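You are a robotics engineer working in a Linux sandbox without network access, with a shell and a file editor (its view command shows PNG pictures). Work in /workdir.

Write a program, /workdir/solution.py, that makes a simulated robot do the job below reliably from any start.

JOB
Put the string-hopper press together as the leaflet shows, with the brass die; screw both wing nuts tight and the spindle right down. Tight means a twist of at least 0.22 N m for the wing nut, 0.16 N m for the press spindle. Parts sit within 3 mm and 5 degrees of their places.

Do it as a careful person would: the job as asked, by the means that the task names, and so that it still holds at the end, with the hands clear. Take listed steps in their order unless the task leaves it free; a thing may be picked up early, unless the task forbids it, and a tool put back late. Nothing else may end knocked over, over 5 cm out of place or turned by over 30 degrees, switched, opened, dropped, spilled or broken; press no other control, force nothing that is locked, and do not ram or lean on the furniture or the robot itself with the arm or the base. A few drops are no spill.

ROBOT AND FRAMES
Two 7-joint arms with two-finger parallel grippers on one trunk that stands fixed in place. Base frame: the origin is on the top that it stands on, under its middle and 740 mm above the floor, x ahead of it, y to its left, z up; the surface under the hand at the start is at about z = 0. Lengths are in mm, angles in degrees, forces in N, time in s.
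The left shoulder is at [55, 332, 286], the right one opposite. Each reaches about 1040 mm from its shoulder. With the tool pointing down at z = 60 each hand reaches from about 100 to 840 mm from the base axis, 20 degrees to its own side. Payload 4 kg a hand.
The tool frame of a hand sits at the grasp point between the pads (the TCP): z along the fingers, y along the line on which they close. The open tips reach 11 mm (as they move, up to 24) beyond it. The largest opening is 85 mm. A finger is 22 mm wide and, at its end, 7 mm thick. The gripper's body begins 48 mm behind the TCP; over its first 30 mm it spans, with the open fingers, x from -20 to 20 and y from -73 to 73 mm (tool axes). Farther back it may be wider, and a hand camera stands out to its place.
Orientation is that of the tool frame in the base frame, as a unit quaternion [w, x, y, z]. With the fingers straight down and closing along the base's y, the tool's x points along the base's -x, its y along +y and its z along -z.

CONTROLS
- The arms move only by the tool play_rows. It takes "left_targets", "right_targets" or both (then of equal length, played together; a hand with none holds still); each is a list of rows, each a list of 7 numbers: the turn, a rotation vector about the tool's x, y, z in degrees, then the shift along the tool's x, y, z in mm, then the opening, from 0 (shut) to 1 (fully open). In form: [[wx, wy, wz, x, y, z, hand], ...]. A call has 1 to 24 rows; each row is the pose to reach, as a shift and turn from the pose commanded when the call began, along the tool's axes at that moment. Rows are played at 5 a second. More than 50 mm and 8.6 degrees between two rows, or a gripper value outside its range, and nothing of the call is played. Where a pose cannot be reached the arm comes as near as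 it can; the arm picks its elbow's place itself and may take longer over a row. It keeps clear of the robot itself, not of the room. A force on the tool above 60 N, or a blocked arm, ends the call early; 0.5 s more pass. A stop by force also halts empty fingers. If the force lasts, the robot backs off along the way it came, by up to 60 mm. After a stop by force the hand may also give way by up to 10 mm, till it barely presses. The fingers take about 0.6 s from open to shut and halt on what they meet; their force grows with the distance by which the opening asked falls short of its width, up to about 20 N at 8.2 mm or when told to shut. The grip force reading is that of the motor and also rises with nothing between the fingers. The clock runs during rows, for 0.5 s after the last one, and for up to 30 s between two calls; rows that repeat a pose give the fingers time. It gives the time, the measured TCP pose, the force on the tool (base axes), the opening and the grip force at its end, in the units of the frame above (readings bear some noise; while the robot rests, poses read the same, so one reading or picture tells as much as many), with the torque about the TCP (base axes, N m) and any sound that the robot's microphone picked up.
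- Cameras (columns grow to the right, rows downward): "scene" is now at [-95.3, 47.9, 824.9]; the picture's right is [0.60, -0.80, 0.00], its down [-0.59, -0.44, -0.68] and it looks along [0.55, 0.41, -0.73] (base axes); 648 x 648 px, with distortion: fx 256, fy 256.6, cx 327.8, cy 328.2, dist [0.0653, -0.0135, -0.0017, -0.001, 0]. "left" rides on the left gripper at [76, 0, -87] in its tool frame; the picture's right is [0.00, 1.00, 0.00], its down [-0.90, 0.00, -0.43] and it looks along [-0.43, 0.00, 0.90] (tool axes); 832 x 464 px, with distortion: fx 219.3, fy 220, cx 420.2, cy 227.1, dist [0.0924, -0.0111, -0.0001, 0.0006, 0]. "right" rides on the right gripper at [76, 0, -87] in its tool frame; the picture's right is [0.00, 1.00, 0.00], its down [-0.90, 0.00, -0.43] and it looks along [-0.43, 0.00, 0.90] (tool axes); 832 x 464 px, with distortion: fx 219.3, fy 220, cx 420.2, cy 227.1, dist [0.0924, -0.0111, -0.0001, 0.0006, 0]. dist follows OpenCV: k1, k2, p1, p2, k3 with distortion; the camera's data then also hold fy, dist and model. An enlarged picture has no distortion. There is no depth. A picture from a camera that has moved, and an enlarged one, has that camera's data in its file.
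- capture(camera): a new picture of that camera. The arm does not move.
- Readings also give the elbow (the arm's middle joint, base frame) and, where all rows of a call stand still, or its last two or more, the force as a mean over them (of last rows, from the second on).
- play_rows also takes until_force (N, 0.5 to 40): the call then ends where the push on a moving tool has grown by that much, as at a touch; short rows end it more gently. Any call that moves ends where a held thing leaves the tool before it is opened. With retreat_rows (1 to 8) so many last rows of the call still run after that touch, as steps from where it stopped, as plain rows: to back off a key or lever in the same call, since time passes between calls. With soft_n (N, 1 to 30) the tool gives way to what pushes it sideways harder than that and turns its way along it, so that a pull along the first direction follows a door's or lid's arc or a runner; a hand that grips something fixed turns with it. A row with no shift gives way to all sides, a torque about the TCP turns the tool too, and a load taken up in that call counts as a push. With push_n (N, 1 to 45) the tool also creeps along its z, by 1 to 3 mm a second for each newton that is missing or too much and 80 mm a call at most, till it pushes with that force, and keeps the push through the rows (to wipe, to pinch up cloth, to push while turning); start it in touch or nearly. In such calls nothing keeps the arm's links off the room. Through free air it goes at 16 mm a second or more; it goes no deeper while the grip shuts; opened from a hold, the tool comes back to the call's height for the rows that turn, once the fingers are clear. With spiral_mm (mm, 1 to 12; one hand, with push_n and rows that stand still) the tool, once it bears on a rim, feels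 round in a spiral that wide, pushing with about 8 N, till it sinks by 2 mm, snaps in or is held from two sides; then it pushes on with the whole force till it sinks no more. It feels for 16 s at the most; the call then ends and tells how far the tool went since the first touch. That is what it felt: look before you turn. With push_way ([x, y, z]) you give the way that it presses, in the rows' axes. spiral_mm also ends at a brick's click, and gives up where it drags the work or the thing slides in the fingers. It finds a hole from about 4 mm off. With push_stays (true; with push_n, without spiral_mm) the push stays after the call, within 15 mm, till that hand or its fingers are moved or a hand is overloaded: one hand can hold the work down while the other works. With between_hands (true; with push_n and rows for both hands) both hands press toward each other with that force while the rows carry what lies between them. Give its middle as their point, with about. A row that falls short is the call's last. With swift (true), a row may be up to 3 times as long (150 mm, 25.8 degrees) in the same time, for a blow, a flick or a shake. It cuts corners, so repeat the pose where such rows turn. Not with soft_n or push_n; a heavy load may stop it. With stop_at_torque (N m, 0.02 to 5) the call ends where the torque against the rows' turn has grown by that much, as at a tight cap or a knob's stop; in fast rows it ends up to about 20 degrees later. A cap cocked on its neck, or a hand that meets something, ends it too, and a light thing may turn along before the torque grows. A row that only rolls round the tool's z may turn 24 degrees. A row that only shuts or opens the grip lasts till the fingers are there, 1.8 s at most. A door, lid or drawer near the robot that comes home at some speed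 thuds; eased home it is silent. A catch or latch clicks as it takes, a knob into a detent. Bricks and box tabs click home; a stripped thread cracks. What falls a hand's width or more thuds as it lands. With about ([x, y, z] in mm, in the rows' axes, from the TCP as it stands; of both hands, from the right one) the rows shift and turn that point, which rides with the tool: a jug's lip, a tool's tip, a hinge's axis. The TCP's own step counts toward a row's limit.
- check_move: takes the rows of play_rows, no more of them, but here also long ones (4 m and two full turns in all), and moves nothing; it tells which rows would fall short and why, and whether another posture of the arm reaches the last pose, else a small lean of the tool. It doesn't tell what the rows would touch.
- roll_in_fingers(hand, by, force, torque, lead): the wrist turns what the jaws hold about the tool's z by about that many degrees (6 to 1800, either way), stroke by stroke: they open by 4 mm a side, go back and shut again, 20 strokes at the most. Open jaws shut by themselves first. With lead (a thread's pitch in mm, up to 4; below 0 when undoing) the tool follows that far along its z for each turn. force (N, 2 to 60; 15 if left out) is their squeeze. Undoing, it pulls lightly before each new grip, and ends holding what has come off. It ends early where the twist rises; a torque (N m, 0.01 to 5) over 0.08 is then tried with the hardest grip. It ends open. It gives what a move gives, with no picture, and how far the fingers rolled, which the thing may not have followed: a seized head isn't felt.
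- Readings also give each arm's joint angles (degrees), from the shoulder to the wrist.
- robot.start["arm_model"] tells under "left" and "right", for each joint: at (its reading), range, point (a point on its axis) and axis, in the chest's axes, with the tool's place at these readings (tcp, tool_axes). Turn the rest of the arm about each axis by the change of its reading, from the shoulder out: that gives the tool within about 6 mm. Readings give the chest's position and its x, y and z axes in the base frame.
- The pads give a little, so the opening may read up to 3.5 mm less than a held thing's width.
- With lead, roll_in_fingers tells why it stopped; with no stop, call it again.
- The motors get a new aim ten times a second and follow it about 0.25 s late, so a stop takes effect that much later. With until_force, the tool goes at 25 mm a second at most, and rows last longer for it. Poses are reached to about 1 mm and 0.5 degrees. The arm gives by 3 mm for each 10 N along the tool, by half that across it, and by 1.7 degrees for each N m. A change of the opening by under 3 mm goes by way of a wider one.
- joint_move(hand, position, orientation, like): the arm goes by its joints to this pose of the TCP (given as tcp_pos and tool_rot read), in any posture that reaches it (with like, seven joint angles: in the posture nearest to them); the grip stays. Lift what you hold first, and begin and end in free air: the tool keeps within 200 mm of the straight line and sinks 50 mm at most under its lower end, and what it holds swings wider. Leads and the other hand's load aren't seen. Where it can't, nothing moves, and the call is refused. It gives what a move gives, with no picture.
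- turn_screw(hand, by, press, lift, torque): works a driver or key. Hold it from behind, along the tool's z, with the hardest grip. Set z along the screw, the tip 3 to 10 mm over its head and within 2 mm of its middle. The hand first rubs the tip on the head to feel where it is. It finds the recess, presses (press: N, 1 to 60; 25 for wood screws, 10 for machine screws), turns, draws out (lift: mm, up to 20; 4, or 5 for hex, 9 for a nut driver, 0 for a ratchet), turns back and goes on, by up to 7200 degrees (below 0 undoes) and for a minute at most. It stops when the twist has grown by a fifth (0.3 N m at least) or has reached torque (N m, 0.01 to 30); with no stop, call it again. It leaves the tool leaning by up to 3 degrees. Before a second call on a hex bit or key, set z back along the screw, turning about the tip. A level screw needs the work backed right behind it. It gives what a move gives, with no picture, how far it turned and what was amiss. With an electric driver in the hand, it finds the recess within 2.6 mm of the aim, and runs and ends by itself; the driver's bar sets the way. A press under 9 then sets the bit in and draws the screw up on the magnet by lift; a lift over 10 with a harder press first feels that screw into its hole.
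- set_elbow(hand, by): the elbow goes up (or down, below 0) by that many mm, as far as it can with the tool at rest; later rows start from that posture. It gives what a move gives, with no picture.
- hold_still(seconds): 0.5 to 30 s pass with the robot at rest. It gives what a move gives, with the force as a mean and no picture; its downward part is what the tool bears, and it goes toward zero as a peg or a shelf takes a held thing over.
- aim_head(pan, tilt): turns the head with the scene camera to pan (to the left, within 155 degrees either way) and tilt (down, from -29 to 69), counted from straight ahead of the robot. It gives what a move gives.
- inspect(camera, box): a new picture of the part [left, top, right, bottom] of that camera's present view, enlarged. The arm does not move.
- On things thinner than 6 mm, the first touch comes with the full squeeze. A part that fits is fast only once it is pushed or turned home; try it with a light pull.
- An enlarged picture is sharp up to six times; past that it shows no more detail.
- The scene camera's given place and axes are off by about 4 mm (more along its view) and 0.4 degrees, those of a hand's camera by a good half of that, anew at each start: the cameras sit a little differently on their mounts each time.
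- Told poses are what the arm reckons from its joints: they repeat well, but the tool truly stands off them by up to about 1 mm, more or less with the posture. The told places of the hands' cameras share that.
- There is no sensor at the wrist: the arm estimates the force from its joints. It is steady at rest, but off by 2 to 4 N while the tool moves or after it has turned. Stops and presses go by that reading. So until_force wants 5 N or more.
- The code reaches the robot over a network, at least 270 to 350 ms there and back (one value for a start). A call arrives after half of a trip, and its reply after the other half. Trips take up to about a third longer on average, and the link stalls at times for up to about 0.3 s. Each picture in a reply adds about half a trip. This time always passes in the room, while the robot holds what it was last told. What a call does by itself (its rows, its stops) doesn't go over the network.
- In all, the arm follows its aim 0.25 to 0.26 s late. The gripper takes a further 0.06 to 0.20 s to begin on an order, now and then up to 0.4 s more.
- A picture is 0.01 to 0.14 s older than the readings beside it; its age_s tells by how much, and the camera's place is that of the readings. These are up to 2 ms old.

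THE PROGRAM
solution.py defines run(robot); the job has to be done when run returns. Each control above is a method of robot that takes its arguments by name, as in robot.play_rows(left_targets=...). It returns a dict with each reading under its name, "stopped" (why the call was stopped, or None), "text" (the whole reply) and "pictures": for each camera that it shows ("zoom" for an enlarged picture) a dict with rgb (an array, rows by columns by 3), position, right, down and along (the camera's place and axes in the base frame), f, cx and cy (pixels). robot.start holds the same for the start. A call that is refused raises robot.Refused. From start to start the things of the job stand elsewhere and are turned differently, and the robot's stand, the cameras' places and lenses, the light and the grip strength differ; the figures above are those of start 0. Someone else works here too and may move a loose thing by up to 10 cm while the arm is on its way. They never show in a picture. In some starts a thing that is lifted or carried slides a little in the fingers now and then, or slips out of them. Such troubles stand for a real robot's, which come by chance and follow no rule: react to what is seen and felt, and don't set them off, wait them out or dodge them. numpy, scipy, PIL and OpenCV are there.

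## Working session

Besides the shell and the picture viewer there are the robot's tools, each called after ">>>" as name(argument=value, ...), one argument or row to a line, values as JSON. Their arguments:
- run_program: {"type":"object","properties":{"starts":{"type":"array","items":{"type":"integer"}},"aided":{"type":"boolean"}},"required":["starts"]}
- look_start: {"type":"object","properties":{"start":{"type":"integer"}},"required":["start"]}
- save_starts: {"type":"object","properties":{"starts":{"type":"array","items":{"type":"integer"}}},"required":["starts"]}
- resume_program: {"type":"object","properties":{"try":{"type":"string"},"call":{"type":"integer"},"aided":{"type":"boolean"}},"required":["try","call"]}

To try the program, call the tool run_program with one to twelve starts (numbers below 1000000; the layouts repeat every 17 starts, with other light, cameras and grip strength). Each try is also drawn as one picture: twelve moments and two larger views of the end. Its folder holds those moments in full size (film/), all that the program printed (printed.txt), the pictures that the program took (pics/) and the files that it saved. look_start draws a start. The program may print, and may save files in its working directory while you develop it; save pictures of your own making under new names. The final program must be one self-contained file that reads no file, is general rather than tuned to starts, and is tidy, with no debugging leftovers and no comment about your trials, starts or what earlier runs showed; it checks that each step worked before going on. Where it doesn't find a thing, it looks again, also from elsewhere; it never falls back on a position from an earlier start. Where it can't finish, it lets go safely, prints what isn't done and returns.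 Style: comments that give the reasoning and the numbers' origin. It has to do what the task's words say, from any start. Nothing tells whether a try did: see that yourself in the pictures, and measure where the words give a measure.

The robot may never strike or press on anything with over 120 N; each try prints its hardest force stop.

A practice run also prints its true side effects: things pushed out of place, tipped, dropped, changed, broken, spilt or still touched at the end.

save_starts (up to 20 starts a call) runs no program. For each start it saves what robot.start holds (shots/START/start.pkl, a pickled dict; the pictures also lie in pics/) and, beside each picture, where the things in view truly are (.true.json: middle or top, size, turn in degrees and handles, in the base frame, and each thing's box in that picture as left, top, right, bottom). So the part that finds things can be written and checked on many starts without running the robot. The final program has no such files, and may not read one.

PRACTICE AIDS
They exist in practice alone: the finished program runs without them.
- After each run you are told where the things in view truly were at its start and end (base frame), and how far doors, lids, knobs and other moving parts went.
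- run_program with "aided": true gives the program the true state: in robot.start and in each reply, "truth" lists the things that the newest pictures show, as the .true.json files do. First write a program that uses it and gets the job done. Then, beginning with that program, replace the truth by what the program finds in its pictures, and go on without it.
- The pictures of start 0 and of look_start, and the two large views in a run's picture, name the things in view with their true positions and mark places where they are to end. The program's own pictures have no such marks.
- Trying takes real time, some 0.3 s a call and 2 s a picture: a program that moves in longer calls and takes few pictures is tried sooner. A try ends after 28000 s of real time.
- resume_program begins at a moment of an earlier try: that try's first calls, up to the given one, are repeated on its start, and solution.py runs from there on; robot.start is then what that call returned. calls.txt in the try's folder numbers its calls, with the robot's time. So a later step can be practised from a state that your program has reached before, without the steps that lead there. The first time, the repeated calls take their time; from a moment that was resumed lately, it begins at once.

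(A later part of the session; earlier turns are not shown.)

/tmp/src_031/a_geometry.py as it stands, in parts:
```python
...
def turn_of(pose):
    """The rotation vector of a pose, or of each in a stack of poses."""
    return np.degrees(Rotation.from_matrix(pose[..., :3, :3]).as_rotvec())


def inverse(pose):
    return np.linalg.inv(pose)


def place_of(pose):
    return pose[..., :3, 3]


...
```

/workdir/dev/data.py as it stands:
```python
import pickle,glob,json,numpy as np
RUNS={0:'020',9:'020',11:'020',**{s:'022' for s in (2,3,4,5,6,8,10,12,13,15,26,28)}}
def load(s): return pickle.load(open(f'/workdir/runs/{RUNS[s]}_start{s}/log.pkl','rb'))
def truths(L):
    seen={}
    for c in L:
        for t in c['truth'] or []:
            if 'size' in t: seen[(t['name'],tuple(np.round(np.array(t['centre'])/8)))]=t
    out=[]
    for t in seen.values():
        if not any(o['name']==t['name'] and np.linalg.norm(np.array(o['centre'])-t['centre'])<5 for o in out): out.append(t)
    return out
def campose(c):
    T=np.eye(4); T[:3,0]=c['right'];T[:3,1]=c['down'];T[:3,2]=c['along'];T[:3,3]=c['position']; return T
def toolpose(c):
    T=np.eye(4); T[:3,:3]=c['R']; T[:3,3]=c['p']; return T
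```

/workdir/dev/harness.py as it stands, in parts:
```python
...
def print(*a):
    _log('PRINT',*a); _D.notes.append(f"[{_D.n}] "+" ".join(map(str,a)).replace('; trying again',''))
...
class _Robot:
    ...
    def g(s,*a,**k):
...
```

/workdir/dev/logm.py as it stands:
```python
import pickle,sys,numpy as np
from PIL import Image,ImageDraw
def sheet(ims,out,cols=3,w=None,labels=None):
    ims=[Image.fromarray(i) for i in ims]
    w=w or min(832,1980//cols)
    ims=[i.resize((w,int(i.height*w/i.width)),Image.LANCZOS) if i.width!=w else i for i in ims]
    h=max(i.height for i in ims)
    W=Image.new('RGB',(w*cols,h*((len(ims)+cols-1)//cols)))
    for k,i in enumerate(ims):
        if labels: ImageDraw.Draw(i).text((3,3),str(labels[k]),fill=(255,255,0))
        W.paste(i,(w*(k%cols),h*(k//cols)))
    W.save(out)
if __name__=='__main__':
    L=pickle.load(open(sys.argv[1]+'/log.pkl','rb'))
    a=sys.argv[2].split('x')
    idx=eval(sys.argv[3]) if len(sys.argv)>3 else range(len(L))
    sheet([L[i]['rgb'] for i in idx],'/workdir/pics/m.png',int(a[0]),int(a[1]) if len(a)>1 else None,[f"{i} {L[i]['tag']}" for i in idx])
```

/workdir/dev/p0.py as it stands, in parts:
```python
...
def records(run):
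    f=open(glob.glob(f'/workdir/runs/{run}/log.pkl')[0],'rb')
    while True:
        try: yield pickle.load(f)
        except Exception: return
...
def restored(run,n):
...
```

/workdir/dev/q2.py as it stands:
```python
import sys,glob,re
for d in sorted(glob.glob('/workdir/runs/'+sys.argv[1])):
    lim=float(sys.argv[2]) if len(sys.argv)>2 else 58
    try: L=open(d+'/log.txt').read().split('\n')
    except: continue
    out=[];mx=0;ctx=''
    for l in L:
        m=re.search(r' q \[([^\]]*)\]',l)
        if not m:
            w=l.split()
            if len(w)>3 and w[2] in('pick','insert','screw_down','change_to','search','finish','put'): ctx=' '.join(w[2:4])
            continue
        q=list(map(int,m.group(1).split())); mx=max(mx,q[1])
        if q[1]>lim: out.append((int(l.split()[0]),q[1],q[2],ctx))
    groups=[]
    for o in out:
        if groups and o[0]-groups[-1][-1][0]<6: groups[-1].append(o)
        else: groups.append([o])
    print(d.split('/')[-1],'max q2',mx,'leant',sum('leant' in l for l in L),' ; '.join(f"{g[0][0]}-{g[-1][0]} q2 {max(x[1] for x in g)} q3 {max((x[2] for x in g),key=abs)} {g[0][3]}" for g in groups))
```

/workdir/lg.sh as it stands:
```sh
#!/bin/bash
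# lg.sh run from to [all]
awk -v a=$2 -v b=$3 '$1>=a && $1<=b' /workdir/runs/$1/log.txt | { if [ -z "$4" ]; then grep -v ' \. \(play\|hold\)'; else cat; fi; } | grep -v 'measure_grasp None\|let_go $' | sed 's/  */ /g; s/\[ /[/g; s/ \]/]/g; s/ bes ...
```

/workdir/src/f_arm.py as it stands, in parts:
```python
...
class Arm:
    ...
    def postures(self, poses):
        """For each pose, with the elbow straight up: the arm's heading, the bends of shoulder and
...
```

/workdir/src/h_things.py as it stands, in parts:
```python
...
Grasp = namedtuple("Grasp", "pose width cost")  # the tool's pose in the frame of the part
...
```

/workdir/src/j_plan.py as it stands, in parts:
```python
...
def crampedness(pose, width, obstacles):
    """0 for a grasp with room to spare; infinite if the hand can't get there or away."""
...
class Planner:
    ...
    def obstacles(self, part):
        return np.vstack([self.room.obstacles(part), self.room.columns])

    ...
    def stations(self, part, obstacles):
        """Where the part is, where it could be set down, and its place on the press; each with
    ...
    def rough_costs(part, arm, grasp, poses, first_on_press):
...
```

>>> run_program(
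  starts=[51,53,72,59,60,61],
  aided=true,
)

```text
start 51: the program ran to its end; ended at 1524 s after 1207 calls; force stops 0; side effects: none; picture: runs/032_start51/film.png
truly, at the start (base frame, mm): press stand middle [366.0, 555.0, 97.0], turned 59.0 degrees; brass die middle [234.0, 669.0, 8.0], turned -90.0 degrees; press barrel middle [324.0, 732.0, 28.0], turned -16.0 degrees; wooden piston middle [420.0, 772.0, 36.0], turned -31.0 degrees; press bridge middle [458.0, 406.0, 11.0], turned -146.0 degrees; wing nut middle [105.0, 493.0, 12.0], turned 120.0 degrees; wing nut middle [197.0, 391.0, 12.0], turned 101.0 degrees; press spindle middle [293.0, 274.0, 13.0], turned 10.0 degrees; leaflet middle [218.0, -91.0, 133.0], turned -135.0 degrees; leaflet middle [557.0, 259.0, 133.0], turned -132.0 degrees; brown mailer tuck flap middle [130.0, 39.0, 2.0], turned to -0.0 degrees (shut 90.0, open 0.0); spindle holder middle [347.0, 303.0, 26.0], turned -120.0 degrees
truly, at the end (base frame, mm): press stand middle [366.0, 555.0, 97.0], turned 59.0 degrees; brass die middle [366.0, 555.0, 74.0], turned -105.0 degrees; press barrel middle [366.0, 555.0, 97.0], turned -20.0 degrees; wooden piston middle [367.0, 556.0, 105.0], turned -77.0 degrees; press bridge middle [365.0, 556.0, 180.0], turned -121.0 degrees; wing nut middle [105.0, 493.0, 12.0], turned 120.0 degrees; wing nut middle [238.0, 702.0, 12.0], turned 24.0 degrees; press spindle middle [293.0, 274.0, 13.0], turned 10.0 degrees; leaflet middle [218.0, -91.0, 133.0], turned -135.0 degrees
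truly, parts that move: brown mailer tuck flap turns from 90 (shut) to 0 (open) degrees: -0 at the start, -0 to -0 on the way, -0 at the end; brown mailer left inner wall turns from 90 (shut) to 0 (open) degrees: 0 at the start, 0 to 0 on the way, 0 at the end; brown mailer left wall top turns from 90 (shut) to 0 (open) degrees: 0 at the start, 0 to 0 on the way, 0 at the end; brown mailer left front ear turns from 90 (shut) to 0 (open) degrees: -0 at the start, -0 to -0 on the way, -0 at the end; brown mailer left outer wall turns from 90 (shut) to 0 (open) degrees: -0 at the start, -0 to -0 on the way, -0 at the end; brown mailer left lid wing turns from 90 (shut) to 0 (open) degrees: 0 at the start, 0 to 0 on the way, 0 at the end; brown mailer left back ear turns from 90 (shut) to 0 (open) degrees: 0 at the start, 0 to 0 on the way, 0 at the end; brown mailer front wall turns from 90 (shut) to 0 (open) degrees: 0 at the start, 0 to 0 on the way, 0 at the end
: the held thing left the tool; the commanded pose is now the measured one | [198] bridge: the hands find no way to move it | [222] bridge: TESTDROP | [276] wing nut: TESTDROP | [416] wing nut: it is not where it was | [426] wing nut: it is not where it was | [449] wing nut: it is not where it was | [471] wing nut: it is not where it was | [483] wing nut: it is not where it was | [620] wing nut: it is not where it was | [630] wing nut: it is not where it was | [763] wing nut: it is not where it was | [773] wing nut: it is not where it was | [907] wing nut: it is not where it was | [917] wing nut: it is not where it was | [1050] wing nut: it is not where it was | [1060] wing nut: it is not where it was | [1192] wing nut: it is not where it was | [1202] wing nut: it is not where it was | [1204] Stopped: the wing nut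 would not go into its place | [1207] Not done: wing nut, wing nut, spindle cpu 399 mem 192

start 53: the program ran to its end; ended at 567 s after 366 calls; force stops 0; side effects: none; picture: runs/032_start53/film.png
truly, at the start (base frame, mm): press stand middle [407.0, 489.0, 97.0], turned -83.0 degrees; brass die middle [438.0, 776.0, 8.0], turned 157.0 degrees; press barrel middle [509.0, 703.0, 28.0], turned 13.0 degrees; wooden piston middle [538.0, 612.0, 36.0], turned -102.0 degrees; press bridge middle [498.0, 356.0, 11.0], turned 47.0 degrees; wing nut middle [192.0, 515.0, 12.0], turned 9.0 degrees; wing nut middle [241.0, 436.0, 12.0], turned 157.0 degrees; press spindle middle [295.0, 198.0, 13.0], turned 69.0 degrees; leaflet middle [251.0, -123.0, 133.0], turned -136.0 degrees; star die middle [626.0, 548.0, 8.0], turned 45.0 degrees; spindle holder middle [318.0, 325.0, 26.0], turned -135.0 degrees; leaflet middle [615.0, 216.0, 133.0], turned -136.0 degrees; brown mailer tuck flap middle [166.0, 4.0, 2.0], turned to -0.0 degrees (shut 90.0, open 0.0); brown mailer left lid wing middle [184.0, 137.0, 2.0], turned to 0.0 degrees (shut 90.0, open 0.0); lotus knob middle [665.0, 714.0, 27.0], turned 45.0 degrees; oil cup middle [589.0, 775.0, 14.0], turned -105.0 degrees
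truly, at the end (base frame, mm): press stand middle [407.0, 489.0, 97.0], turned -83.0 degrees; brass die middle [407.0, 488.0, 74.0], turned 131.0 degrees; press barrel middle [407.0, 489.0, 97.0], turned 57.0 degrees; wooden piston middle [407.0, 489.0, 105.0], turned 72.0 degrees; press bridge middle [457.0, 455.0, 26.0], turned 81.0 degrees; wing nut middle [192.0, 515.0, 12.0], turned 9.0 degrees; wing nut middle [241.0, 436.0, 12.0], turned 157.0 degrees; press spindle middle [295.0, 198.0, 13.0], turned 69.0 degrees; spindle holder middle [318.0, 325.0, 26.0], turned -135.0 degrees; star die middle [629.0, 547.0, 8.0], turned 44.0 degrees; leaflet middle [615.0, 216.0, 133.0], turned -136.0 degrees; leaflet middle [251.0, -123.0, 133.0], turned -136.0 degrees
truly, parts that move: brown mailer tuck flap turns from 90 (shut) to 0 (open) degrees: -0 at the start, -0 to -0 on the way, -0 at the end; brown mailer left lid wing turns from 90 (shut) to 0 (open) degrees: 0 at the start, 0 to 0 on the way, 0 at the end; brown mailer left inner wall turns from 90 (shut) to 0 (open) degrees: 0 at the start, 0 to 0 on the way, 0 at the end; brown mailer left wall top turns from 90 (shut) to 0 (open) degrees: 0 at the start, 0 to 0 on the way, 0 at the end; brown mailer left front ear turns from 90 (shut) to 0 (open) degrees: -0 at the start, -0 to -0 on the way, -0 at the end; brown mailer left outer wall turns from 90 (shut) to 0 (open) degrees: -0 at the start, -0 to -0 on the way, -0 at the end; brown mailer left back ear turns from 90 (shut) to 0 (open) degrees: 0 at the start, 0 to 0 on the way, 0 at the end
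e hands find no way to move it | [310] bridge: the hands find no way to move it | [314] bridge: the hands find no way to move it | [318] bridge: the hands find no way to move it | [322] bridge: the hands find no way to move it | [326] bridge: the hands find no way to move it | [330] bridge: the hands find no way to move it | [334] bridge: the hands find no way to move it | [338] bridge: the hands find no way to move it | [342] bridge: the hands find no way to move it | [346] bridge: the hands find no way to move it | [350] bridge: the hands find no way to move it | [354] bridge: the hands find no way to move it | [358] bridge: the hands find no way to move it | [362] bridge: the hands find no way to move it | [364] Stopped: the bridge would not go into its place | [366] The hand could not be taken clear: the arm fell short of its pose | [366] Not done: bridge, wing nut, wing nut, spindle cpu 112 mem 189

start 72: the program ran to its end; ended at 1602 s after 1011 calls; force stops 0; side effects: none; picture: runs/032_start72/film.png
truly, at the start (base frame, mm): press stand middle [235.0, -215.0, 97.0], turned 89.0 degrees; brass die middle [370.0, -481.0, 8.0], turned 74.0 degrees; press barrel middle [388.0, -172.0, 28.0], turned -55.0 degrees; press bridge middle [81.0, -189.0, 11.0], turned -124.0 degrees; wing nut middle [398.0, -54.0, 12.0], turned 22.0 degrees; wing nut middle [328.0, -32.0, 12.0], turned 178.0 degrees; press spindle middle [253.0, 18.0, 12.0], turned 158.0 degrees; oil cup middle [368.0, -569.0, 14.0], turned 65.0 degrees; oil cup middle [282.0, -564.0, 14.0], turned 120.0 degrees; oil cup middle [369.0, -659.0, 14.0], turned 100.0 degrees; oil cup middle [290.0, -653.0, 14.0], turned 90.0 degrees; brown mailer left inner wall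 middle [290.0, 86.0, 2.0], turned to -0.0 degrees (shut 90.0, open 0.0); brown mailer left front ear middle [376.0, 163.0, 2.0], turned to -0.0 degrees (shut 90.0, open 0.0); brown mailer left wall top middle [290.0, 120.0, 2.0], turned to -0.0 degrees (shut 90.0, open 0.0); oil cup middle [212.0, -649.0, 14.0], turned 75.0 degrees
truly, at the end (base frame, mm): press stand middle [235.0, -215.0, 97.0], turned 89.0 degrees; brass die middle [235.0, -215.0, 74.0], turned 148.0 degrees; press barrel middle [235.0, -215.0, 97.0], turned -166.0 degrees; wooden piston middle [235.0, -214.0, 105.0], turned -153.0 degrees; press bridge middle [236.0, -216.0, 180.0], turned 89.0 degrees; wing nut middle [236.0, -143.0, 197.0], turned -24.0 degrees; wing nut middle [357.0, -56.0, 12.0], turned -89.0 degrees; press spindle middle [253.0, 18.0, 12.0], turned 158.0 degrees; spindle holder middle [155.0, -55.0, 26.0], turned 90.0 degrees; brown mailer left inner wall middle [290.0, 86.0, 2.0], turned to -0.0 degrees (shut 90.0, open 0.0); brown mailer left wall top middle [290.0, 120.0, 2.0], turned to -0.0 degrees (shut 90.0, open 0.0); lotus knob middle [185.0, -575.0, 27.0], turned -90.0 degrees; brown mailer left front ear middle [376.0, 163.0, 2.0], turned to -0.0 degrees (shut 90.0, open 0.0); brown mailer left outer wall middle [290.0, 154.0, 2.0], turned to 0.0 degrees (shut 90.0, open 0.0); small bead middle [125.0, -680.0, 7.0], turned 90.0 degrees; oil cup middle [212.0, -649.0, 14.0], turned 75.0 degrees
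truly, parts that move: brown mailer left inner wall turns from 90 (shut) to 0 (open) degrees: -0 at the start, -0 to -0 on the way, -0 at the end; brown mailer left front ear turns from 90 (shut) to 0 (open) degrees: -0 at the start, -0 to -0 on the way, -0 at the end; brown mailer left wall top turns from 90 (shut) to 0 (open) degrees: -0 at the start, -0 to -0 on the way, -0 at the end; brown mailer front wall turns from 90 (shut) to 0 (open) degrees: -0 at the start, -0 to -0 on the way, -0 at the end; brown mailer right outer wall turns from 90 (shut) to 0 (open) degrees: -0 at the start, -0 to -0 on the way, -0 at the end; brown mailer right front ear turns from 90 (shut) to 0 (open) degrees: -0 at the start, -0 to -0 on the way, -0 at the end; brown mailer right wall top turns from 90 (shut) to 0 (open) degrees: -0 at the start, -0 to -0 on the way, -0 at the end; brown mailer back wall turns from 90 (shut) to 0 (open) degrees: -0 at the start, -0 to -0 on the way, -0 at the end
[71] brass die: it is not where it was | [124] barrel: it is not where it was | [146] barrel: TESTDROP | [231] piston: TESTDROP | [289] bridge: it is not where it was | [382] bridge: TESTDROP | [393] bridge: it is not where it was | [401] bridge: the arm fell short of its pose | [415] bridge: it is not where it was | [485] wing nut: it is not where it was | [506] wing nut: TESTDROP | [660] wing nut: TESTDROP | [697] wing nut: stopped in row 1 (left hand): the held thing left the tool; the commanded pose is now the measured one | [1007] Stopped: the wing nut would not go into its place | [1011] Not done: wing nut, spindle cpu 203 mem 189

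start 59: the program ran to its end; ended at 564 s after 365 calls; force stops 0; side effects: none; picture: runs/032_start59/film.png
truly, at the start (base frame, mm): press stand middle [367.0, 595.0, 97.0], turned -133.0 degrees; brass die middle [177.0, 575.0, 8.0], turned 141.0 degrees; press barrel middle [436.0, 762.0, 28.0], turned 14.0 degrees; wooden piston middle [523.0, 691.0, 36.0], turned 34.0 degrees; press bridge middle [430.0, 414.0, 11.0], turned -125.0 degrees; wing nut middle [118.0, 529.0, 12.0], turned 51.0 degrees; wing nut middle [204.0, 491.0, 12.0], turned 172.0 degrees; press spindle middle [317.0, 250.0, 13.0], turned -40.0 degrees; leaflet middle [218.0, -91.0, 133.0], turned -135.0 degrees; brown mailer tuck flap middle [130.0, 39.0, 2.0], turned to -0.0 degrees (shut 90.0, open 0.0); brown mailer left lid wing middle [149.0, 172.0, 2.0], turned to 0.0 degrees (shut 90.0, open 0.0); spindle holder middle [283.0, 361.0, 26.0], turned -135.0 degrees; oil cup middle [496.0, 874.0, 14.0], turned -160.0 degrees; brown mailer lid middle [72.0, 97.0, 2.0], turned to -0.0 degrees (shut 90.0, open 0.0); brown mailer left back ear middle [94.0, 242.0, 2.0], turned to 0.0 degrees (shut 90.0, open 0.0); leaflet middle [618.0, 368.0, 133.0], turned -138.0 degrees
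truly, at the end (base frame, mm): press stand middle [367.0, 595.0, 97.0], turned -133.0 degrees; brass die middle [367.0, 595.0, 74.0], turned 52.0 degrees; press barrel middle [368.0, 596.0, 97.0], turned -59.0 degrees; wooden piston middle [367.0, 596.0, 105.0], turned -53.0 degrees; press bridge middle [406.0, 549.0, 26.0], turned -129.0 degrees; wing nut middle [118.0, 529.0, 12.0], turned 51.0 degrees; wing nut middle [204.0, 491.0, 12.0], turned 172.0 degrees; press spindle middle [317.0, 250.0, 13.0], turned -40.0 degrees; leaflet middle [618.0, 368.0, 133.0], turned -138.0 degrees; star die middle [591.0, 583.0, 8.0], turned 45.0 degrees; spindle holder middle [283.0, 361.0, 26.0], turned -135.0 degrees; lotus knob middle [629.0, 749.0, 27.0], turned 45.0 degrees; leaflet middle [218.0, -91.0, 133.0], turned -135.0 degrees; oil cup middle [554.0, 810.0, 14.0], turned -105.0 degrees
truly, parts that move: brown mailer tuck flap turns from 90 (shut) to 0 (open) degrees: -0 at the start, -0 to -0 on the way, -0 at the end; brown mailer left lid wing turns from 90 (shut) to 0 (open) degrees: 0 at the start, 0 to 0 on the way, 0 at the end; brown mailer lid turns from 90 (shut) to 0 (open) degrees: -0 at the start, -0 to -0 on the way, -0 at the end; brown mailer left back ear turns from 90 (shut) to 0 (open) degrees: 0 at the start, 0 to 0 on the way, 0 at the end; brown mailer left inner wall turns from 90 (shut) to 0 (open) degrees: 0 at the start, 0 to 0 on the way, 0 at the end; brown mailer left front ear turns from 90 (shut) to 0 (open) degrees: -0 at the start, -0 to -0 on the way, -0 at the end; brown mailer left wall top turns from 90 (shut) to 0 (open) degrees: 0 at the start, 0 to 0 on the way, 0 at the end; brown mailer left outer wall turns from 90 (shut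) to 0 (open) degrees: -0 at the start, -0 to -0 on the way, -0 at the end
e hands find no way to move it | [309] bridge: the hands find no way to move it | [313] bridge: the hands find no way to move it | [317] bridge: the hands find no way to move it | [321] bridge: the hands find no way to move it | [325] bridge: the hands find no way to move it | [329] bridge: the hands find no way to move it | [333] bridge: the hands find no way to move it | [337] bridge: the hands find no way to move it | [341] bridge: the hands find no way to move it | [345] bridge: the hands find no way to move it | [349] bridge: the hands find no way to move it | [353] bridge: the hands find no way to move it | [357] bridge: the hands find no way to move it | [361] bridge: the hands find no way to move it | [363] Stopped: the bridge would not go into its place | [365] The hand could not be taken clear: the arm fell short of its pose | [365] Not done: bridge, wing nut, wing nut, spindle cpu 128 mem 196

start 60: the program ran to its end; ended at 885 s after 615 calls; force stops 0; side effects: none; picture: runs/032_start60/film.png
truly, at the start (base frame, mm): press stand middle [197.0, -400.0, 97.0], turned 85.0 degrees; brass die middle [140.0, -570.0, 8.0], turned 52.0 degrees; press barrel middle [272.0, -569.0, 28.0], turned 174.0 degrees; wooden piston middle [65.0, -681.0, 36.0], turned 67.0 degrees; press bridge middle [319.0, -300.0, 11.0], turned -89.0 degrees; wing nut middle [356.0, -117.0, 12.0], turned 117.0 degrees; wing nut middle [249.0, -210.0, 12.0], turned 28.0 degrees; press spindle middle [72.0, -116.0, 13.0], turned 174.0 degrees; brown mailer left front ear middle [326.0, 13.0, 2.0], turned to -0.0 degrees (shut 90.0, open 0.0); brown mailer front wall middle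 [327.0, 130.0, 2.0], turned to 0.0 degrees (shut 90.0, open 0.0); brown mailer left outer wall middle [240.0, 3.0, 2.0], turned to -0.0 degrees (shut 90.0, open 0.0); oil cup middle [318.0, -719.0, 14.0], turned 65.0 degrees; brown mailer left wall top middle [240.0, -30.0, 2.0], turned to 0.0 degrees (shut 90.0, open 0.0); brown mailer left inner wall middle [240.0, -64.0, 2.0], turned to 0.0 degrees (shut 90.0, open 0.0); brown mailer middle [240.0, 130.0, 2.0], turned 90.0 degrees
truly, at the end (base frame, mm): press stand middle [197.0, -400.0, 97.0], turned 85.0 degrees; brass die middle [197.0, -399.0, 74.0], turned 72.0 degrees; press barrel middle [197.0, -400.0, 97.0], turned 170.0 degrees; wooden piston middle [197.0, -401.0, 105.0], turned 152.0 degrees; press bridge middle [198.0, -400.0, 180.0], turned 85.0 degrees; wing nut middle [356.0, -117.0, 12.0], turned 117.0 degrees; wing nut middle [37.0, -700.0, 12.0], turned -61.0 degrees; press spindle middle [72.0, -116.0, 13.0], turned 174.0 degrees; lotus knob middle [135.0, -725.0, 27.0], turned -90.0 degrees; oil cup middle [162.0, -799.0, 14.0], turned 75.0 degrees; star die middle [45.0, -580.0, 8.0], turned -90.0 degrees; small bead middle [75.0, -830.0, 7.0], turned 90.0 degrees; oil cup middle [232.0, -714.0, 14.0], turned 120.0 degrees; oil cup middle [240.0, -803.0, 14.0], turned 90.0 degrees; top bowl middle [55.0, -930.0, 13.0], turned 90.0 degrees; leaflet middle [-144.0, -950.0, 133.0], turned 90.0 degrees
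truly, parts that move: brown mailer left front ear turns from 90 (shut) to 0 (open) degrees: -0 at the start, -0 to -0 on the way, -0 at the end; brown mailer front wall turns from 90 (shut) to 0 (open) degrees: 0 at the start, 0 to 0 on the way, 0 at the end; brown mailer left outer wall turns from 90 (shut) to 0 (open) degrees: -0 at the start, -0 to -0 on the way, -0 at the end; brown mailer left wall top turns from 90 (shut) to 0 (open) degrees: 0 at the start, 0 to 0 on the way, 0 at the end; brown mailer left inner wall turns from 90 (shut) to 0 (open) degrees: 0 at the start, 0 to 0 on the way, 0 at the end; brown mailer right front ear turns from 90 (shut) to 0 (open) degrees: -0 at the start, -0 to -0 on the way, -0 at the end; brown mailer right inner wall turns from 90 (shut) to 0 (open) degrees: 0 at the start, 0 to 0 on the way, 0 at the end; brown mailer right wall top turns from 90 (shut) to 0 (open) degrees: 0 at the start, 0 to 0 on the way, 0 at the end
[93] brass die: TESTDROP | [143] barrel: TESTDROP | [227] bridge: TESTDROP | [284] wing nut: TESTDROP | [611] Stopped: the wing nut would not go into its place | [615] Not done: wing nut, wing nut, spindle cpu 122 mem 191

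start 61: the program ran to its end; ended at 423 s after 272 calls; force stops 0; side effects: none; picture: runs/032_start61/film.png
truly, at the start (base frame, mm): press stand middle [300.0, 600.0, 97.0], turned -94.0 degrees; brass die middle [372.0, 779.0, 8.0], turned 35.0 degrees; press barrel middle [438.0, 704.0, 28.0], turned 12.0 degrees; wooden piston middle [542.0, 652.0, 36.0], turned 9.0 degrees; press bridge middle [416.0, 343.0, 11.0], turned 46.0 degrees; wing nut middle [123.0, 548.0, 12.0], turned -90.0 degrees; wing nut middle [166.0, 388.0, 12.0], turned 136.0 degrees; press spindle middle [451.0, 487.0, 13.0], turned 46.0 degrees; leaflet middle [218.0, -91.0, 133.0], turned -135.0 degrees; brown mailer tuck flap middle [130.0, 39.0, 2.0], turned to -0.0 degrees (shut 90.0, open 0.0); brown mailer left lid wing middle [149.0, 172.0, 2.0], turned to 0.0 degrees (shut 90.0, open 0.0); leaflet middle [666.0, 361.0, 133.0], turned -133.0 degrees; spindle holder middle [283.0, 361.0, 26.0], turned -135.0 degrees
truly, at the end (base frame, mm): press stand middle [300.0, 600.0, 97.0], turned -94.0 degrees; brass die middle [300.0, 600.0, 74.0], turned -14.0 degrees; press barrel middle [300.0, 600.0, 97.0], turned 34.0 degrees; press bridge middle [416.0, 343.0, 11.0], turned 46.0 degrees; wing nut middle [123.0, 548.0, 12.0], turned -90.0 degrees; wing nut middle [166.0, 388.0, 12.0], turned 136.0 degrees; press spindle middle [451.0, 487.0, 13.0], turned 46.0 degrees; leaflet middle [666.0, 361.0, 133.0], turned -133.0 degrees; spindle holder middle [283.0, 361.0, 26.0], turned -135.0 degrees; star die middle [591.0, 583.0, 8.0], turned 45.0 degrees; leaflet middle [218.0, -91.0, 133.0], turned -135.0 degrees
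truly, parts that move: brown mailer tuck flap turns from 90 (shut) to 0 (open) degrees: -0 at the start, -0 to -0 on the way, -0 at the end; brown mailer left lid wing turns from 90 (shut) to 0 (open) degrees: 0 at the start, 0 to 0 on the way, 0 at the end; brown mailer left inner wall turns from 90 (shut) to 0 (open) degrees: 0 at the start, 0 to 0 on the way, 0 at the end; brown mailer left front ear turns from 90 (shut) to 0 (open) degrees: -0 at the start, -0 to -0 on the way, -0 at the end; brown mailer left outer wall turns from 90 (shut) to 0 (open) degrees: -0 at the start, -0 to -0 on the way, -0 at the end; brown mailer left back ear turns from 90 (shut) to 0 (open) degrees: 0 at the start, 0 to 0 on the way, 0 at the end; brown mailer lid turns from 90 (shut) to 0 (open) degrees: -0 at the start, -0 to -0 on the way, -0 at the end
e hands find no way to move it | [216] bridge: the hands find no way to move it | [220] bridge: the hands find no way to move it | [224] bridge: the hands find no way to move it | [228] bridge: the hands find no way to move it | [232] bridge: the hands find no way to move it | [236] bridge: the hands find no way to move it | [240] bridge: the hands find no way to move it | [244] bridge: the hands find no way to move it | [248] bridge: the hands find no way to move it | [252] bridge: the hands find no way to move it | [256] bridge: the hands find no way to move it | [260] bridge: the hands find no way to move it | [264] bridge: the hands find no way to move it | [268] bridge: the hands find no way to move it | [270] Stopped: the bridge would not go into its place | [272] The hand could not be taken clear: the arm fell short of its pose | [272] Not done: bridge, wing nut, wing nut, spindle cpu 85 mem 197
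```

```bash
cd /workdir; python3 dev/q2.py '032_*' 64; ./lg.sh 032_start61 150 222 | cut -c1-200 | head -60
```

```text
032_start51 max q2 50 leant 0 
032_start53 max q2 69 leant 0 244-249 q2 69 q3 -24 put piston
032_start59 max q2 69 leant 0 242-249 q2 69 q3 -3 pick piston ; 263-267 q2 69 q3 -17 insert piston
032_start60 max q2 55 leant 0 
032_start61 max q2 54 leant 0 
032_start72 max q2 62 leant 0 
 150 210.5 measure_stand -> [300.3 599.1 -0.7] h86.4 l0.2 m0.66 s0.53 p553 n2 | true [300. 600. 97.] y-94.0 t0 err [0. -0.6 -0.7]
 154 219.3 search barrel
 154 219.3 change_to left
 156 220.7 recognise -> barrel True [300.8 599.9 68.8] h26.6 l0.4 m0.78 s0.92 p287 n14 | true [300. 600. 97.] y34.0 t0 err [0.6 -0. -0.2]
 156 220.7 mount piston checkpoint 156
 158 220.7 next_move -> left w24 c0.0 [543.2 651.4 82.6] h60.0 l179.9 => [300.1 599.4 151.2] h26.4 l180.0 True
 158 220.7 pick piston w24 [543.2 651.4 82.6] h60.0 l179.9
 163 229.2 recognise -> piston True [542.1 651.7 -0.5] h0.0 l0.3 m0.67 s1.00 p257 n10 | true [542. 652. 36.] y9.0 t0 err [-0.1 -0.4 -0.5]
 166 233.2 recognise -> piston True [541.9 651.6 -0.6] h0.0 l0.3 m0.68 s1.00 p246 n9 | true [542. 652. 36.] y9.0 t0 err [-0.3 -0.6 -0.7]
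 168 238.3 put piston checkpoint 168
 168 238.3 put piston
 169 238.3 next_move -> left w24 c0.0 [541.9 651.5 82.3] h60.0 l179.4 => [300.5 599.3 151.3] h26.3 l179.7 True
 169 238.3 insert piston
 175 246.8 measure_grasp -> moved [0.2 0.2 -0.1] [0. 0.1 0.] [299.9 599.3 148.4] h-33.6 l0.3 m0.73 s0.80 p219 n2 | true [300. 599. 185.] y-24.0 t1 err [0. 0.1 -0.6]
 176 246.8 measure_stand -> [300.6 598.9 -0.8] h86.4 l0.2 m0.62 s0.70 p637 n2 | true [300. 600. 97.] y-94.0 t0 err [0.3 -0.9 -0.8]
 183 262.6 search piston
 183 262.6 change_to left
 185 264.0 recognise -> piston True [301.8 599.3 69.9] h-33.5 l0.7 m0.72 s0.66 p171 n20 | true [300. 599. 105.] y-24.0 t0 err [1.4 0.2 0.9]
 185 264.0 mount bridge checkpoint 185
 187 264.0 next_move -> left w26 c0.0 [418. 343. 26.2] h46.4 l179.9 => [300.2 599.2 194.9] h86.4 l180.0 True
 187 264.0 pick bridge w26 [418. 343. 26.2] h46.4 l179.9
 192 272.9 recognise -> bridge True [416.4 342.8 -0.8] h46.4 l0.2 m0.83 s1.00 p406 n14 | true [416. 343. 11.] y46.0 t0 err [0.5 -0.2 -0.8]
 195 277.2 recognise -> bridge True [416.3 343. -0.7] h46.3 l0.4 m0.77 s1.00 p351 n14 | true [416. 343. 11.] y46.0 t0 err [0.3 -0. -0.7]
 197 282.8 put bridge checkpoint 197
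 197 282.8 put bridge
 198 282.8 next_move -> left w26 c0.0 [416.7 343.3 25.8] h46.0 l179.4 => [300.2 599.7 194.7] h86.1 l179.6 True
 198 282.8 insert bridge
 203 289.3 PRINT bridge: TESTDROP; trying again
 203 289.3 recover 
 206 293.5 search bridge
 206 293.5 change_to left
 208 294.8 recognise -> bridge False [433.4 358.3 14.] h-134.8 l96.8 m0.54 s0.82 p175 n15 | true [416. 343. 11.] y46.0 t0 err [9.5 22.8 1.7]
 210 294.8 recognise -> bridge True [554.3 365.9 21.2] h-132.6 l170.5 m0.58 s0.85 p191 n14 | true [416. 343. 11.] y46.0 t0 err [139.6 21.9 -0.3]
 210 294.8 next_move -> ? AttributeError("'NoneType' object has no attribute 'arm'")
 210 294.8 next_move -> ? AttributeError("'NoneType' object has no attribute 'arm'")
 210 294.8 PRINT bridge: the hands find no way to move it; trying again
 210 294.8 recover 
 212 302.6 search bridge
 212 302.6 change_to left
 214 304.0 recognise -> bridge False [556.2 368.5 23.2] h-131.0 l171.7 m0.57 s0.90 p193 n15 | true [416. 343. 11.] y46.0 t0 err [141.7 25.1 1.3]
 216 304.0 recognise -> bridge True [531.6 330.8 16.7] h-131.9 l117.7 m0.67 s1.00 p314 n13 | true [416. 343. 11.] y46.0 t0 err [108.4 -5.6 0.5]
 216 304.0 next_move -> ? AttributeError("'NoneType' object has no attribute 'arm'")
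 216 304.0 next_move -> ? AttributeError("'NoneType' object has no attribute 'arm'")
 216 304.0 PRINT bridge: the hands find no way to move it; trying again
 216 304.0 recover 
 218 312.7 search bridge
 218 312.7 change_to left
 220 314.2 recognise -> bridge True [532.7 330.6 17.1] h-131.3 l114.7 m0.71 s1.00 p344 n14 | true [416. 343. 11.] y46.0 t0 err [109.4 -5.6 1.6]
 220 314.2 next_move -> ? AttributeError("'NoneType' object has no attribute 'arm'")
 220 314.2 next_move -> ? AttributeError("'NoneType' object has no attribute 'arm'")
 220 314.2 PRINT bridge: the hands find no way to move it; trying again
 220 314.2 recover 
 222 320.4 search bridge
 222 320.4 change_to left
```

```bash
cd /workdir && ./lg.sh 032_start60 270 400 | cut -c1-190 | grep -v "checkpoint\| put \| pick " | head -50
```

```text
 271 400.6 recognise -> wing nut True [248.7 -210.8 -0.5] h28.1 l0.2 m0.76 s1.00 p116 n17 | true [249. -210. 12.] y28.0 t0 err [-0.5 -0.8 -0.5]
 274 404.9 recognise -> wing nut True [248.5 -210.8 -0.7] h28.3 l0.2 m0.78 s1.00 p117 n17 | true [249. -210. 12.] y28.0 t0 err [-0.7 -0.9 -0.7]
 279 410.2 next_move -> right w19 c0.0 [250.5 -209.3 28.3] h27.9 l165.1 => [278.7 -581.9 29.] h-60.3 l165.2 False
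 284 421.4 PRINT wing nut: TESTDROP; trying again
 284 421.4 recover 
 287 425.5 search wing nut
 287 425.5 change_to right
 289 426.8 recognise -> wing nut False [297.2 -556.2 -0.5] h0.8 l4.1 m0.01 s1.00 p-52 n3 | true [326. -492. 12.] y-41.0 t0 err [-28.1 -64.6 -0.3]
 291 426.8 recognise -> wing nut True [325.8 -492.3 -0.7] h139.2 l0.3 m0.77 s1.00 p102 n15 | true [326. -492. 12.] y-41.0 t0 err [-0.2 -0.3 -0.4]
 293 426.8 next_move -> right w19 c0.0 [325.7 -492.3 25.9] h-40.8 l179.7 => [203.8 -328.3 218.5] h84.8 l180.0 True
 297 434.9 recognise -> wing nut True [325.8 -492.4 -0.8] h140.0 l0.2 m0.74 s1.00 p111 n17 | true [326. -492. 12.] y-41.0 t0 err [0. -0.5 0.1]
 300 439.2 recognise -> wing nut True [325.8 -492.2 -0.8] h140.0 l0.5 m0.80 s1.00 p122 n17 | true [326. -492. 12.] y-41.0 t0 err [-0.1 -0.2 -0.5]
 305 444.8 next_move -> right w19 c0.0 [325.4 -492.2 25.6] h-40.2 l179.4 => [296.7 -579.6 26.4] h-75.2 l179.9 False
 311 456.7 search wing nut
 311 456.7 change_to right
 313 458.1 recognise -> wing nut True [297.2 -580.1 -0.5] h103.6 l0.1 m0.79 s1.00 p113 n16 | true [297. -580. 12.] y-76.0 t0 err [0.1 0.2 -0.7]
 315 458.1 next_move -> right w19 c0.0 [297.2 -580.1 26.1] h-76.4 l179.9 => [203.8 -328.3 218.5] h84.8 l180.0 True
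 319 465.4 recognise -> wing nut True [296.9 -580. -0.6] h104.8 l0.2 m0.77 s1.00 p119 n17 | true [297. -580. 12.] y-76.0 t0 err [-0.1 0. -0.3]
 322 469.7 recognise -> wing nut True [296.9 -580. -0.7] h104.1 l0.4 m0.78 s1.00 p112 n17 | true [297. -580. 12.] y-76.0 t0 err [-0.2 -0. -0.4]
 327 475.4 next_move -> right w19 c0.0 [296.7 -580.4 26.3] h-76.0 l179.6 => [37.2 -700.3 27.] h-60.1 l179.8 False
 334 490.3 search wing nut
 334 490.3 change_to right
 336 491.7 recognise -> wing nut True [36.9 -700.5 -0.2] h120.7 l0.1 m0.76 s1.00 p113 n16 | true [37. -700. 12.] y-60.0 t0 err [-0.2 -0.3 -0.4]
 338 491.7 next_move -> right w19 c0.0 [36.8 -700.5 26.4] h-59.3 l179.9 => [203.8 -328.3 218.5] h84.8 l180.0 True
 342 498.6 recognise -> wing nut True [36.7 -700.6 -0.5] h121.0 l0.3 m0.77 s1.00 p113 n17 | true [37. -700. 12.] y-60.0 t0 err [-0.2 -0.7 0.]
 345 503.0 recognise -> wing nut True [36.7 -700.1 -0.6] h121.2 l0.5 m0.78 s1.00 p118 n17 | true [37. -700. 12.] y-60.0 t0 err [-0.3 -0.2 -0.3]
 350 508.2 next_move -> right w19 c0.0 [36.8 -700.5 25.4] h-59.0 l179.6 => [37.2 -700.2 26.] h-60.1 l179.9 False
 355 518.7 search wing nut
 355 518.7 change_to right
 357 520.1 recognise -> wing nut True [37. -699.8 -0.1] h118.8 l0.1 m0.77 s1.00 p114 n16 | true [37. -700. 12.] y-61.0 t0 err [-0.1 0.4 -0.5]
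 359 520.1 next_move -> right w19 c0.0 [37.1 -699.9 26.5] h-61.2 l179.9 => [203.8 -328.3 218.5] h84.8 l180.0 True
 363 526.8 recognise -> wing nut True [36.9 -700. -0.4] h119.6 l0.3 m0.77 s1.00 p119 n17 | true [37. -700. 12.] y-61.0 t0 err [-0.2 0.1 -0.6]
 366 531.2 recognise -> wing nut True [37.2 -699.7 -0.4] h118.9 l0.3 m0.78 s1.00 p117 n17 | true [37. -700. 12.] y-61.0 t0 err [0.3 0.2 0.]
 371 536.6 next_move -> right w19 c0.0 [36.6 -699.8 26.5] h-60.9 l179.7 => [36.5 -700. 26.9] h-59.8 l179.8 False
 376 546.7 search wing nut
 376 546.7 change_to right
 378 548.1 recognise -> wing nut True [36.6 -701. -0.4] h120.5 l0.1 m0.79 s1.00 p118 n16 | true [37. -701. 12.] y-60.0 t0 err [-0.4 -0. -0.1]
 380 548.1 next_move -> right w19 c0.0 [36.6 -701.1 26.2] h-59.5 l179.9 => [203.8 -328.3 218.5] h84.8 l180.0 True
 384 555.1 recognise -> wing nut True [36.4 -701.2 -0.6] h120.4 l0.2 m0.76 s1.00 p110 n17 | true [37. -701. 12.] y-60.0 t0 err [-0.6 -0.3 -0.3]
 387 559.5 recognise -> wing nut True [36.4 -700.7 -0.7] h120.5 l0.3 m0.80 s1.00 p122 n17 | true [37. -701. 12.] y-60.0 t0 err [-0.6 0.2 -0.4]
 392 565.2 next_move -> right w19 c0.0 [36. -701.1 26.3] h-59.2 l179.7 => [36.7 -700.2 27.] h-59.7 l179.9 False
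 397 575.6 search wing nut
 397 575.6 change_to right
 399 577.0 recognise -> wing nut True [37.2 -700.3 -0.4] h120.0 l0.1 m0.80 s1.00 p121 n16 | true [37. -700. 12.] y-61.0 t0 err [0. -0. -0.8]
```

```bash
cd /workdir && cat > /tmp/w2.py <<'EOF'
exec(open('/workdir/dev/p0.py').read())
run,n=sys.argv[1],int(sys.argv[2])
rb,TH,arms,room,pl=restored(run,n)
d=[x for x in records(run) if x[0]=='state' and x[1]<=n][-1][2]
for t,x in zip(TH,d['things']): vars(t).update(x)
part=TH[d['held']]; g=Grasp(*d['grasp']); arm=arms[d['arm']]
obs=pl.obstacles(part); st=pl.stations(part,obs); poses=np.vstack(st); n1=len(poses)-len(st[-1])
print(place_of(g.pose),place_of(part.grasps[0].pose),turn_of(inverse(g.pose)@part.grasps[0].pose))
for G in (g,part.grasps[0]):
    rc=pl.rough_costs(part,arm,G,poses,n1)[n1:]
    print(arm.postures(st[-1]@G.pose)[:,5])
    for p,c in zip(st[-1],rc):
        if np.isfinite(c): print(c,arm.postures(p@G.pose),crampedness(p@G.pose,G.width,obs),crampedness(p@G.pose,G.width,room.obstacles(part)))
print([place_of(r) for r in arm.refused])
EOF
python3 /tmp/w2.py 032_start60 350;  ./lg.sh 032_start72 690 790 | cut -c1-190 | grep "next_move\|PRINT\|refused"
```

```text
[-0.2  0.1 26. ] [ 0.   0.  26.6] [ -0.1   0.1 179.9]
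[  96.1   81.    66.    50.9   35.9   20.8    5.8   -9.2  -24.2  -39.2  -54.2  -69.1  -84.1  -99.  -113.9 -128.9 -143.8 -158.8 -173.7  171.3  156.3  141.3  126.2  111.2]
[ -84.1  -99.1 -114.1 -129.1 -144.1 -159.1 -174.1  170.9  155.9  140.9  125.9  110.9   95.9   80.9   65.9   50.9   35.9   20.9    5.9   -9.1  -24.1  -39.1  -54.1  -69.1]
0.4551323360694664 [  0.7 -17.7 137.9  -0.   59.8 -84.1] 0 0
[]
 697 1136.7 PRINT wing nut: stopped in row 1 (left hand): the held thing left the tool; the commanded pose is now the measured one; trying again
 704 1142.5 next_move -> left w19 c0.0 [354.5 -37.5 25.6] h-97.3 l179.8 => [234.1 -288.1 218.5] h14.3 l180.0 True
 719 1167.3 next_move -> left w19 c0.0 [354.9 -37.1 26.4] h-98.6 l179.2 => [354.7 -55.7 27.3] h-74.9 l179.8 False
 728 1180.3 next_move -> left w19 c0.0 [355. -56.1 26.] h-74.5 l179.9 => [234.1 -288.1 218.5] h14.3 l180.0 True
 740 1198.2 next_move -> left w19 c0.0 [355. -56.2 26.] h-75.0 l179.5 => [354.8 -56.4 27.2] h-29.9 l179.8 False
 750 1212.9 next_move -> left w19 c0.0 [354.3 -56.7 25.] h-28.9 l179.2 => [234.1 -288.1 218.5] h14.3 l180.0 True
 762 1229.6 next_move -> left w19 c0.0 [354.1 -56.6 25.4] h-28.7 l178.7 => [355. -56.2 27.1] h-74.9 l179.8 False
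 772 1244.7 next_move -> left w19 c0.0 [355.5 -57.6 26.1] h-75.3 l179.8 => [234.1 -288.1 218.5] h14.3 l180.0 True
 784 1262.4 next_move -> left w19 c0.0 [355.4 -57.5 25.4] h-75.5 l179.0 => [355. -55.9 26.2] h-29.8 l179.8 False
```

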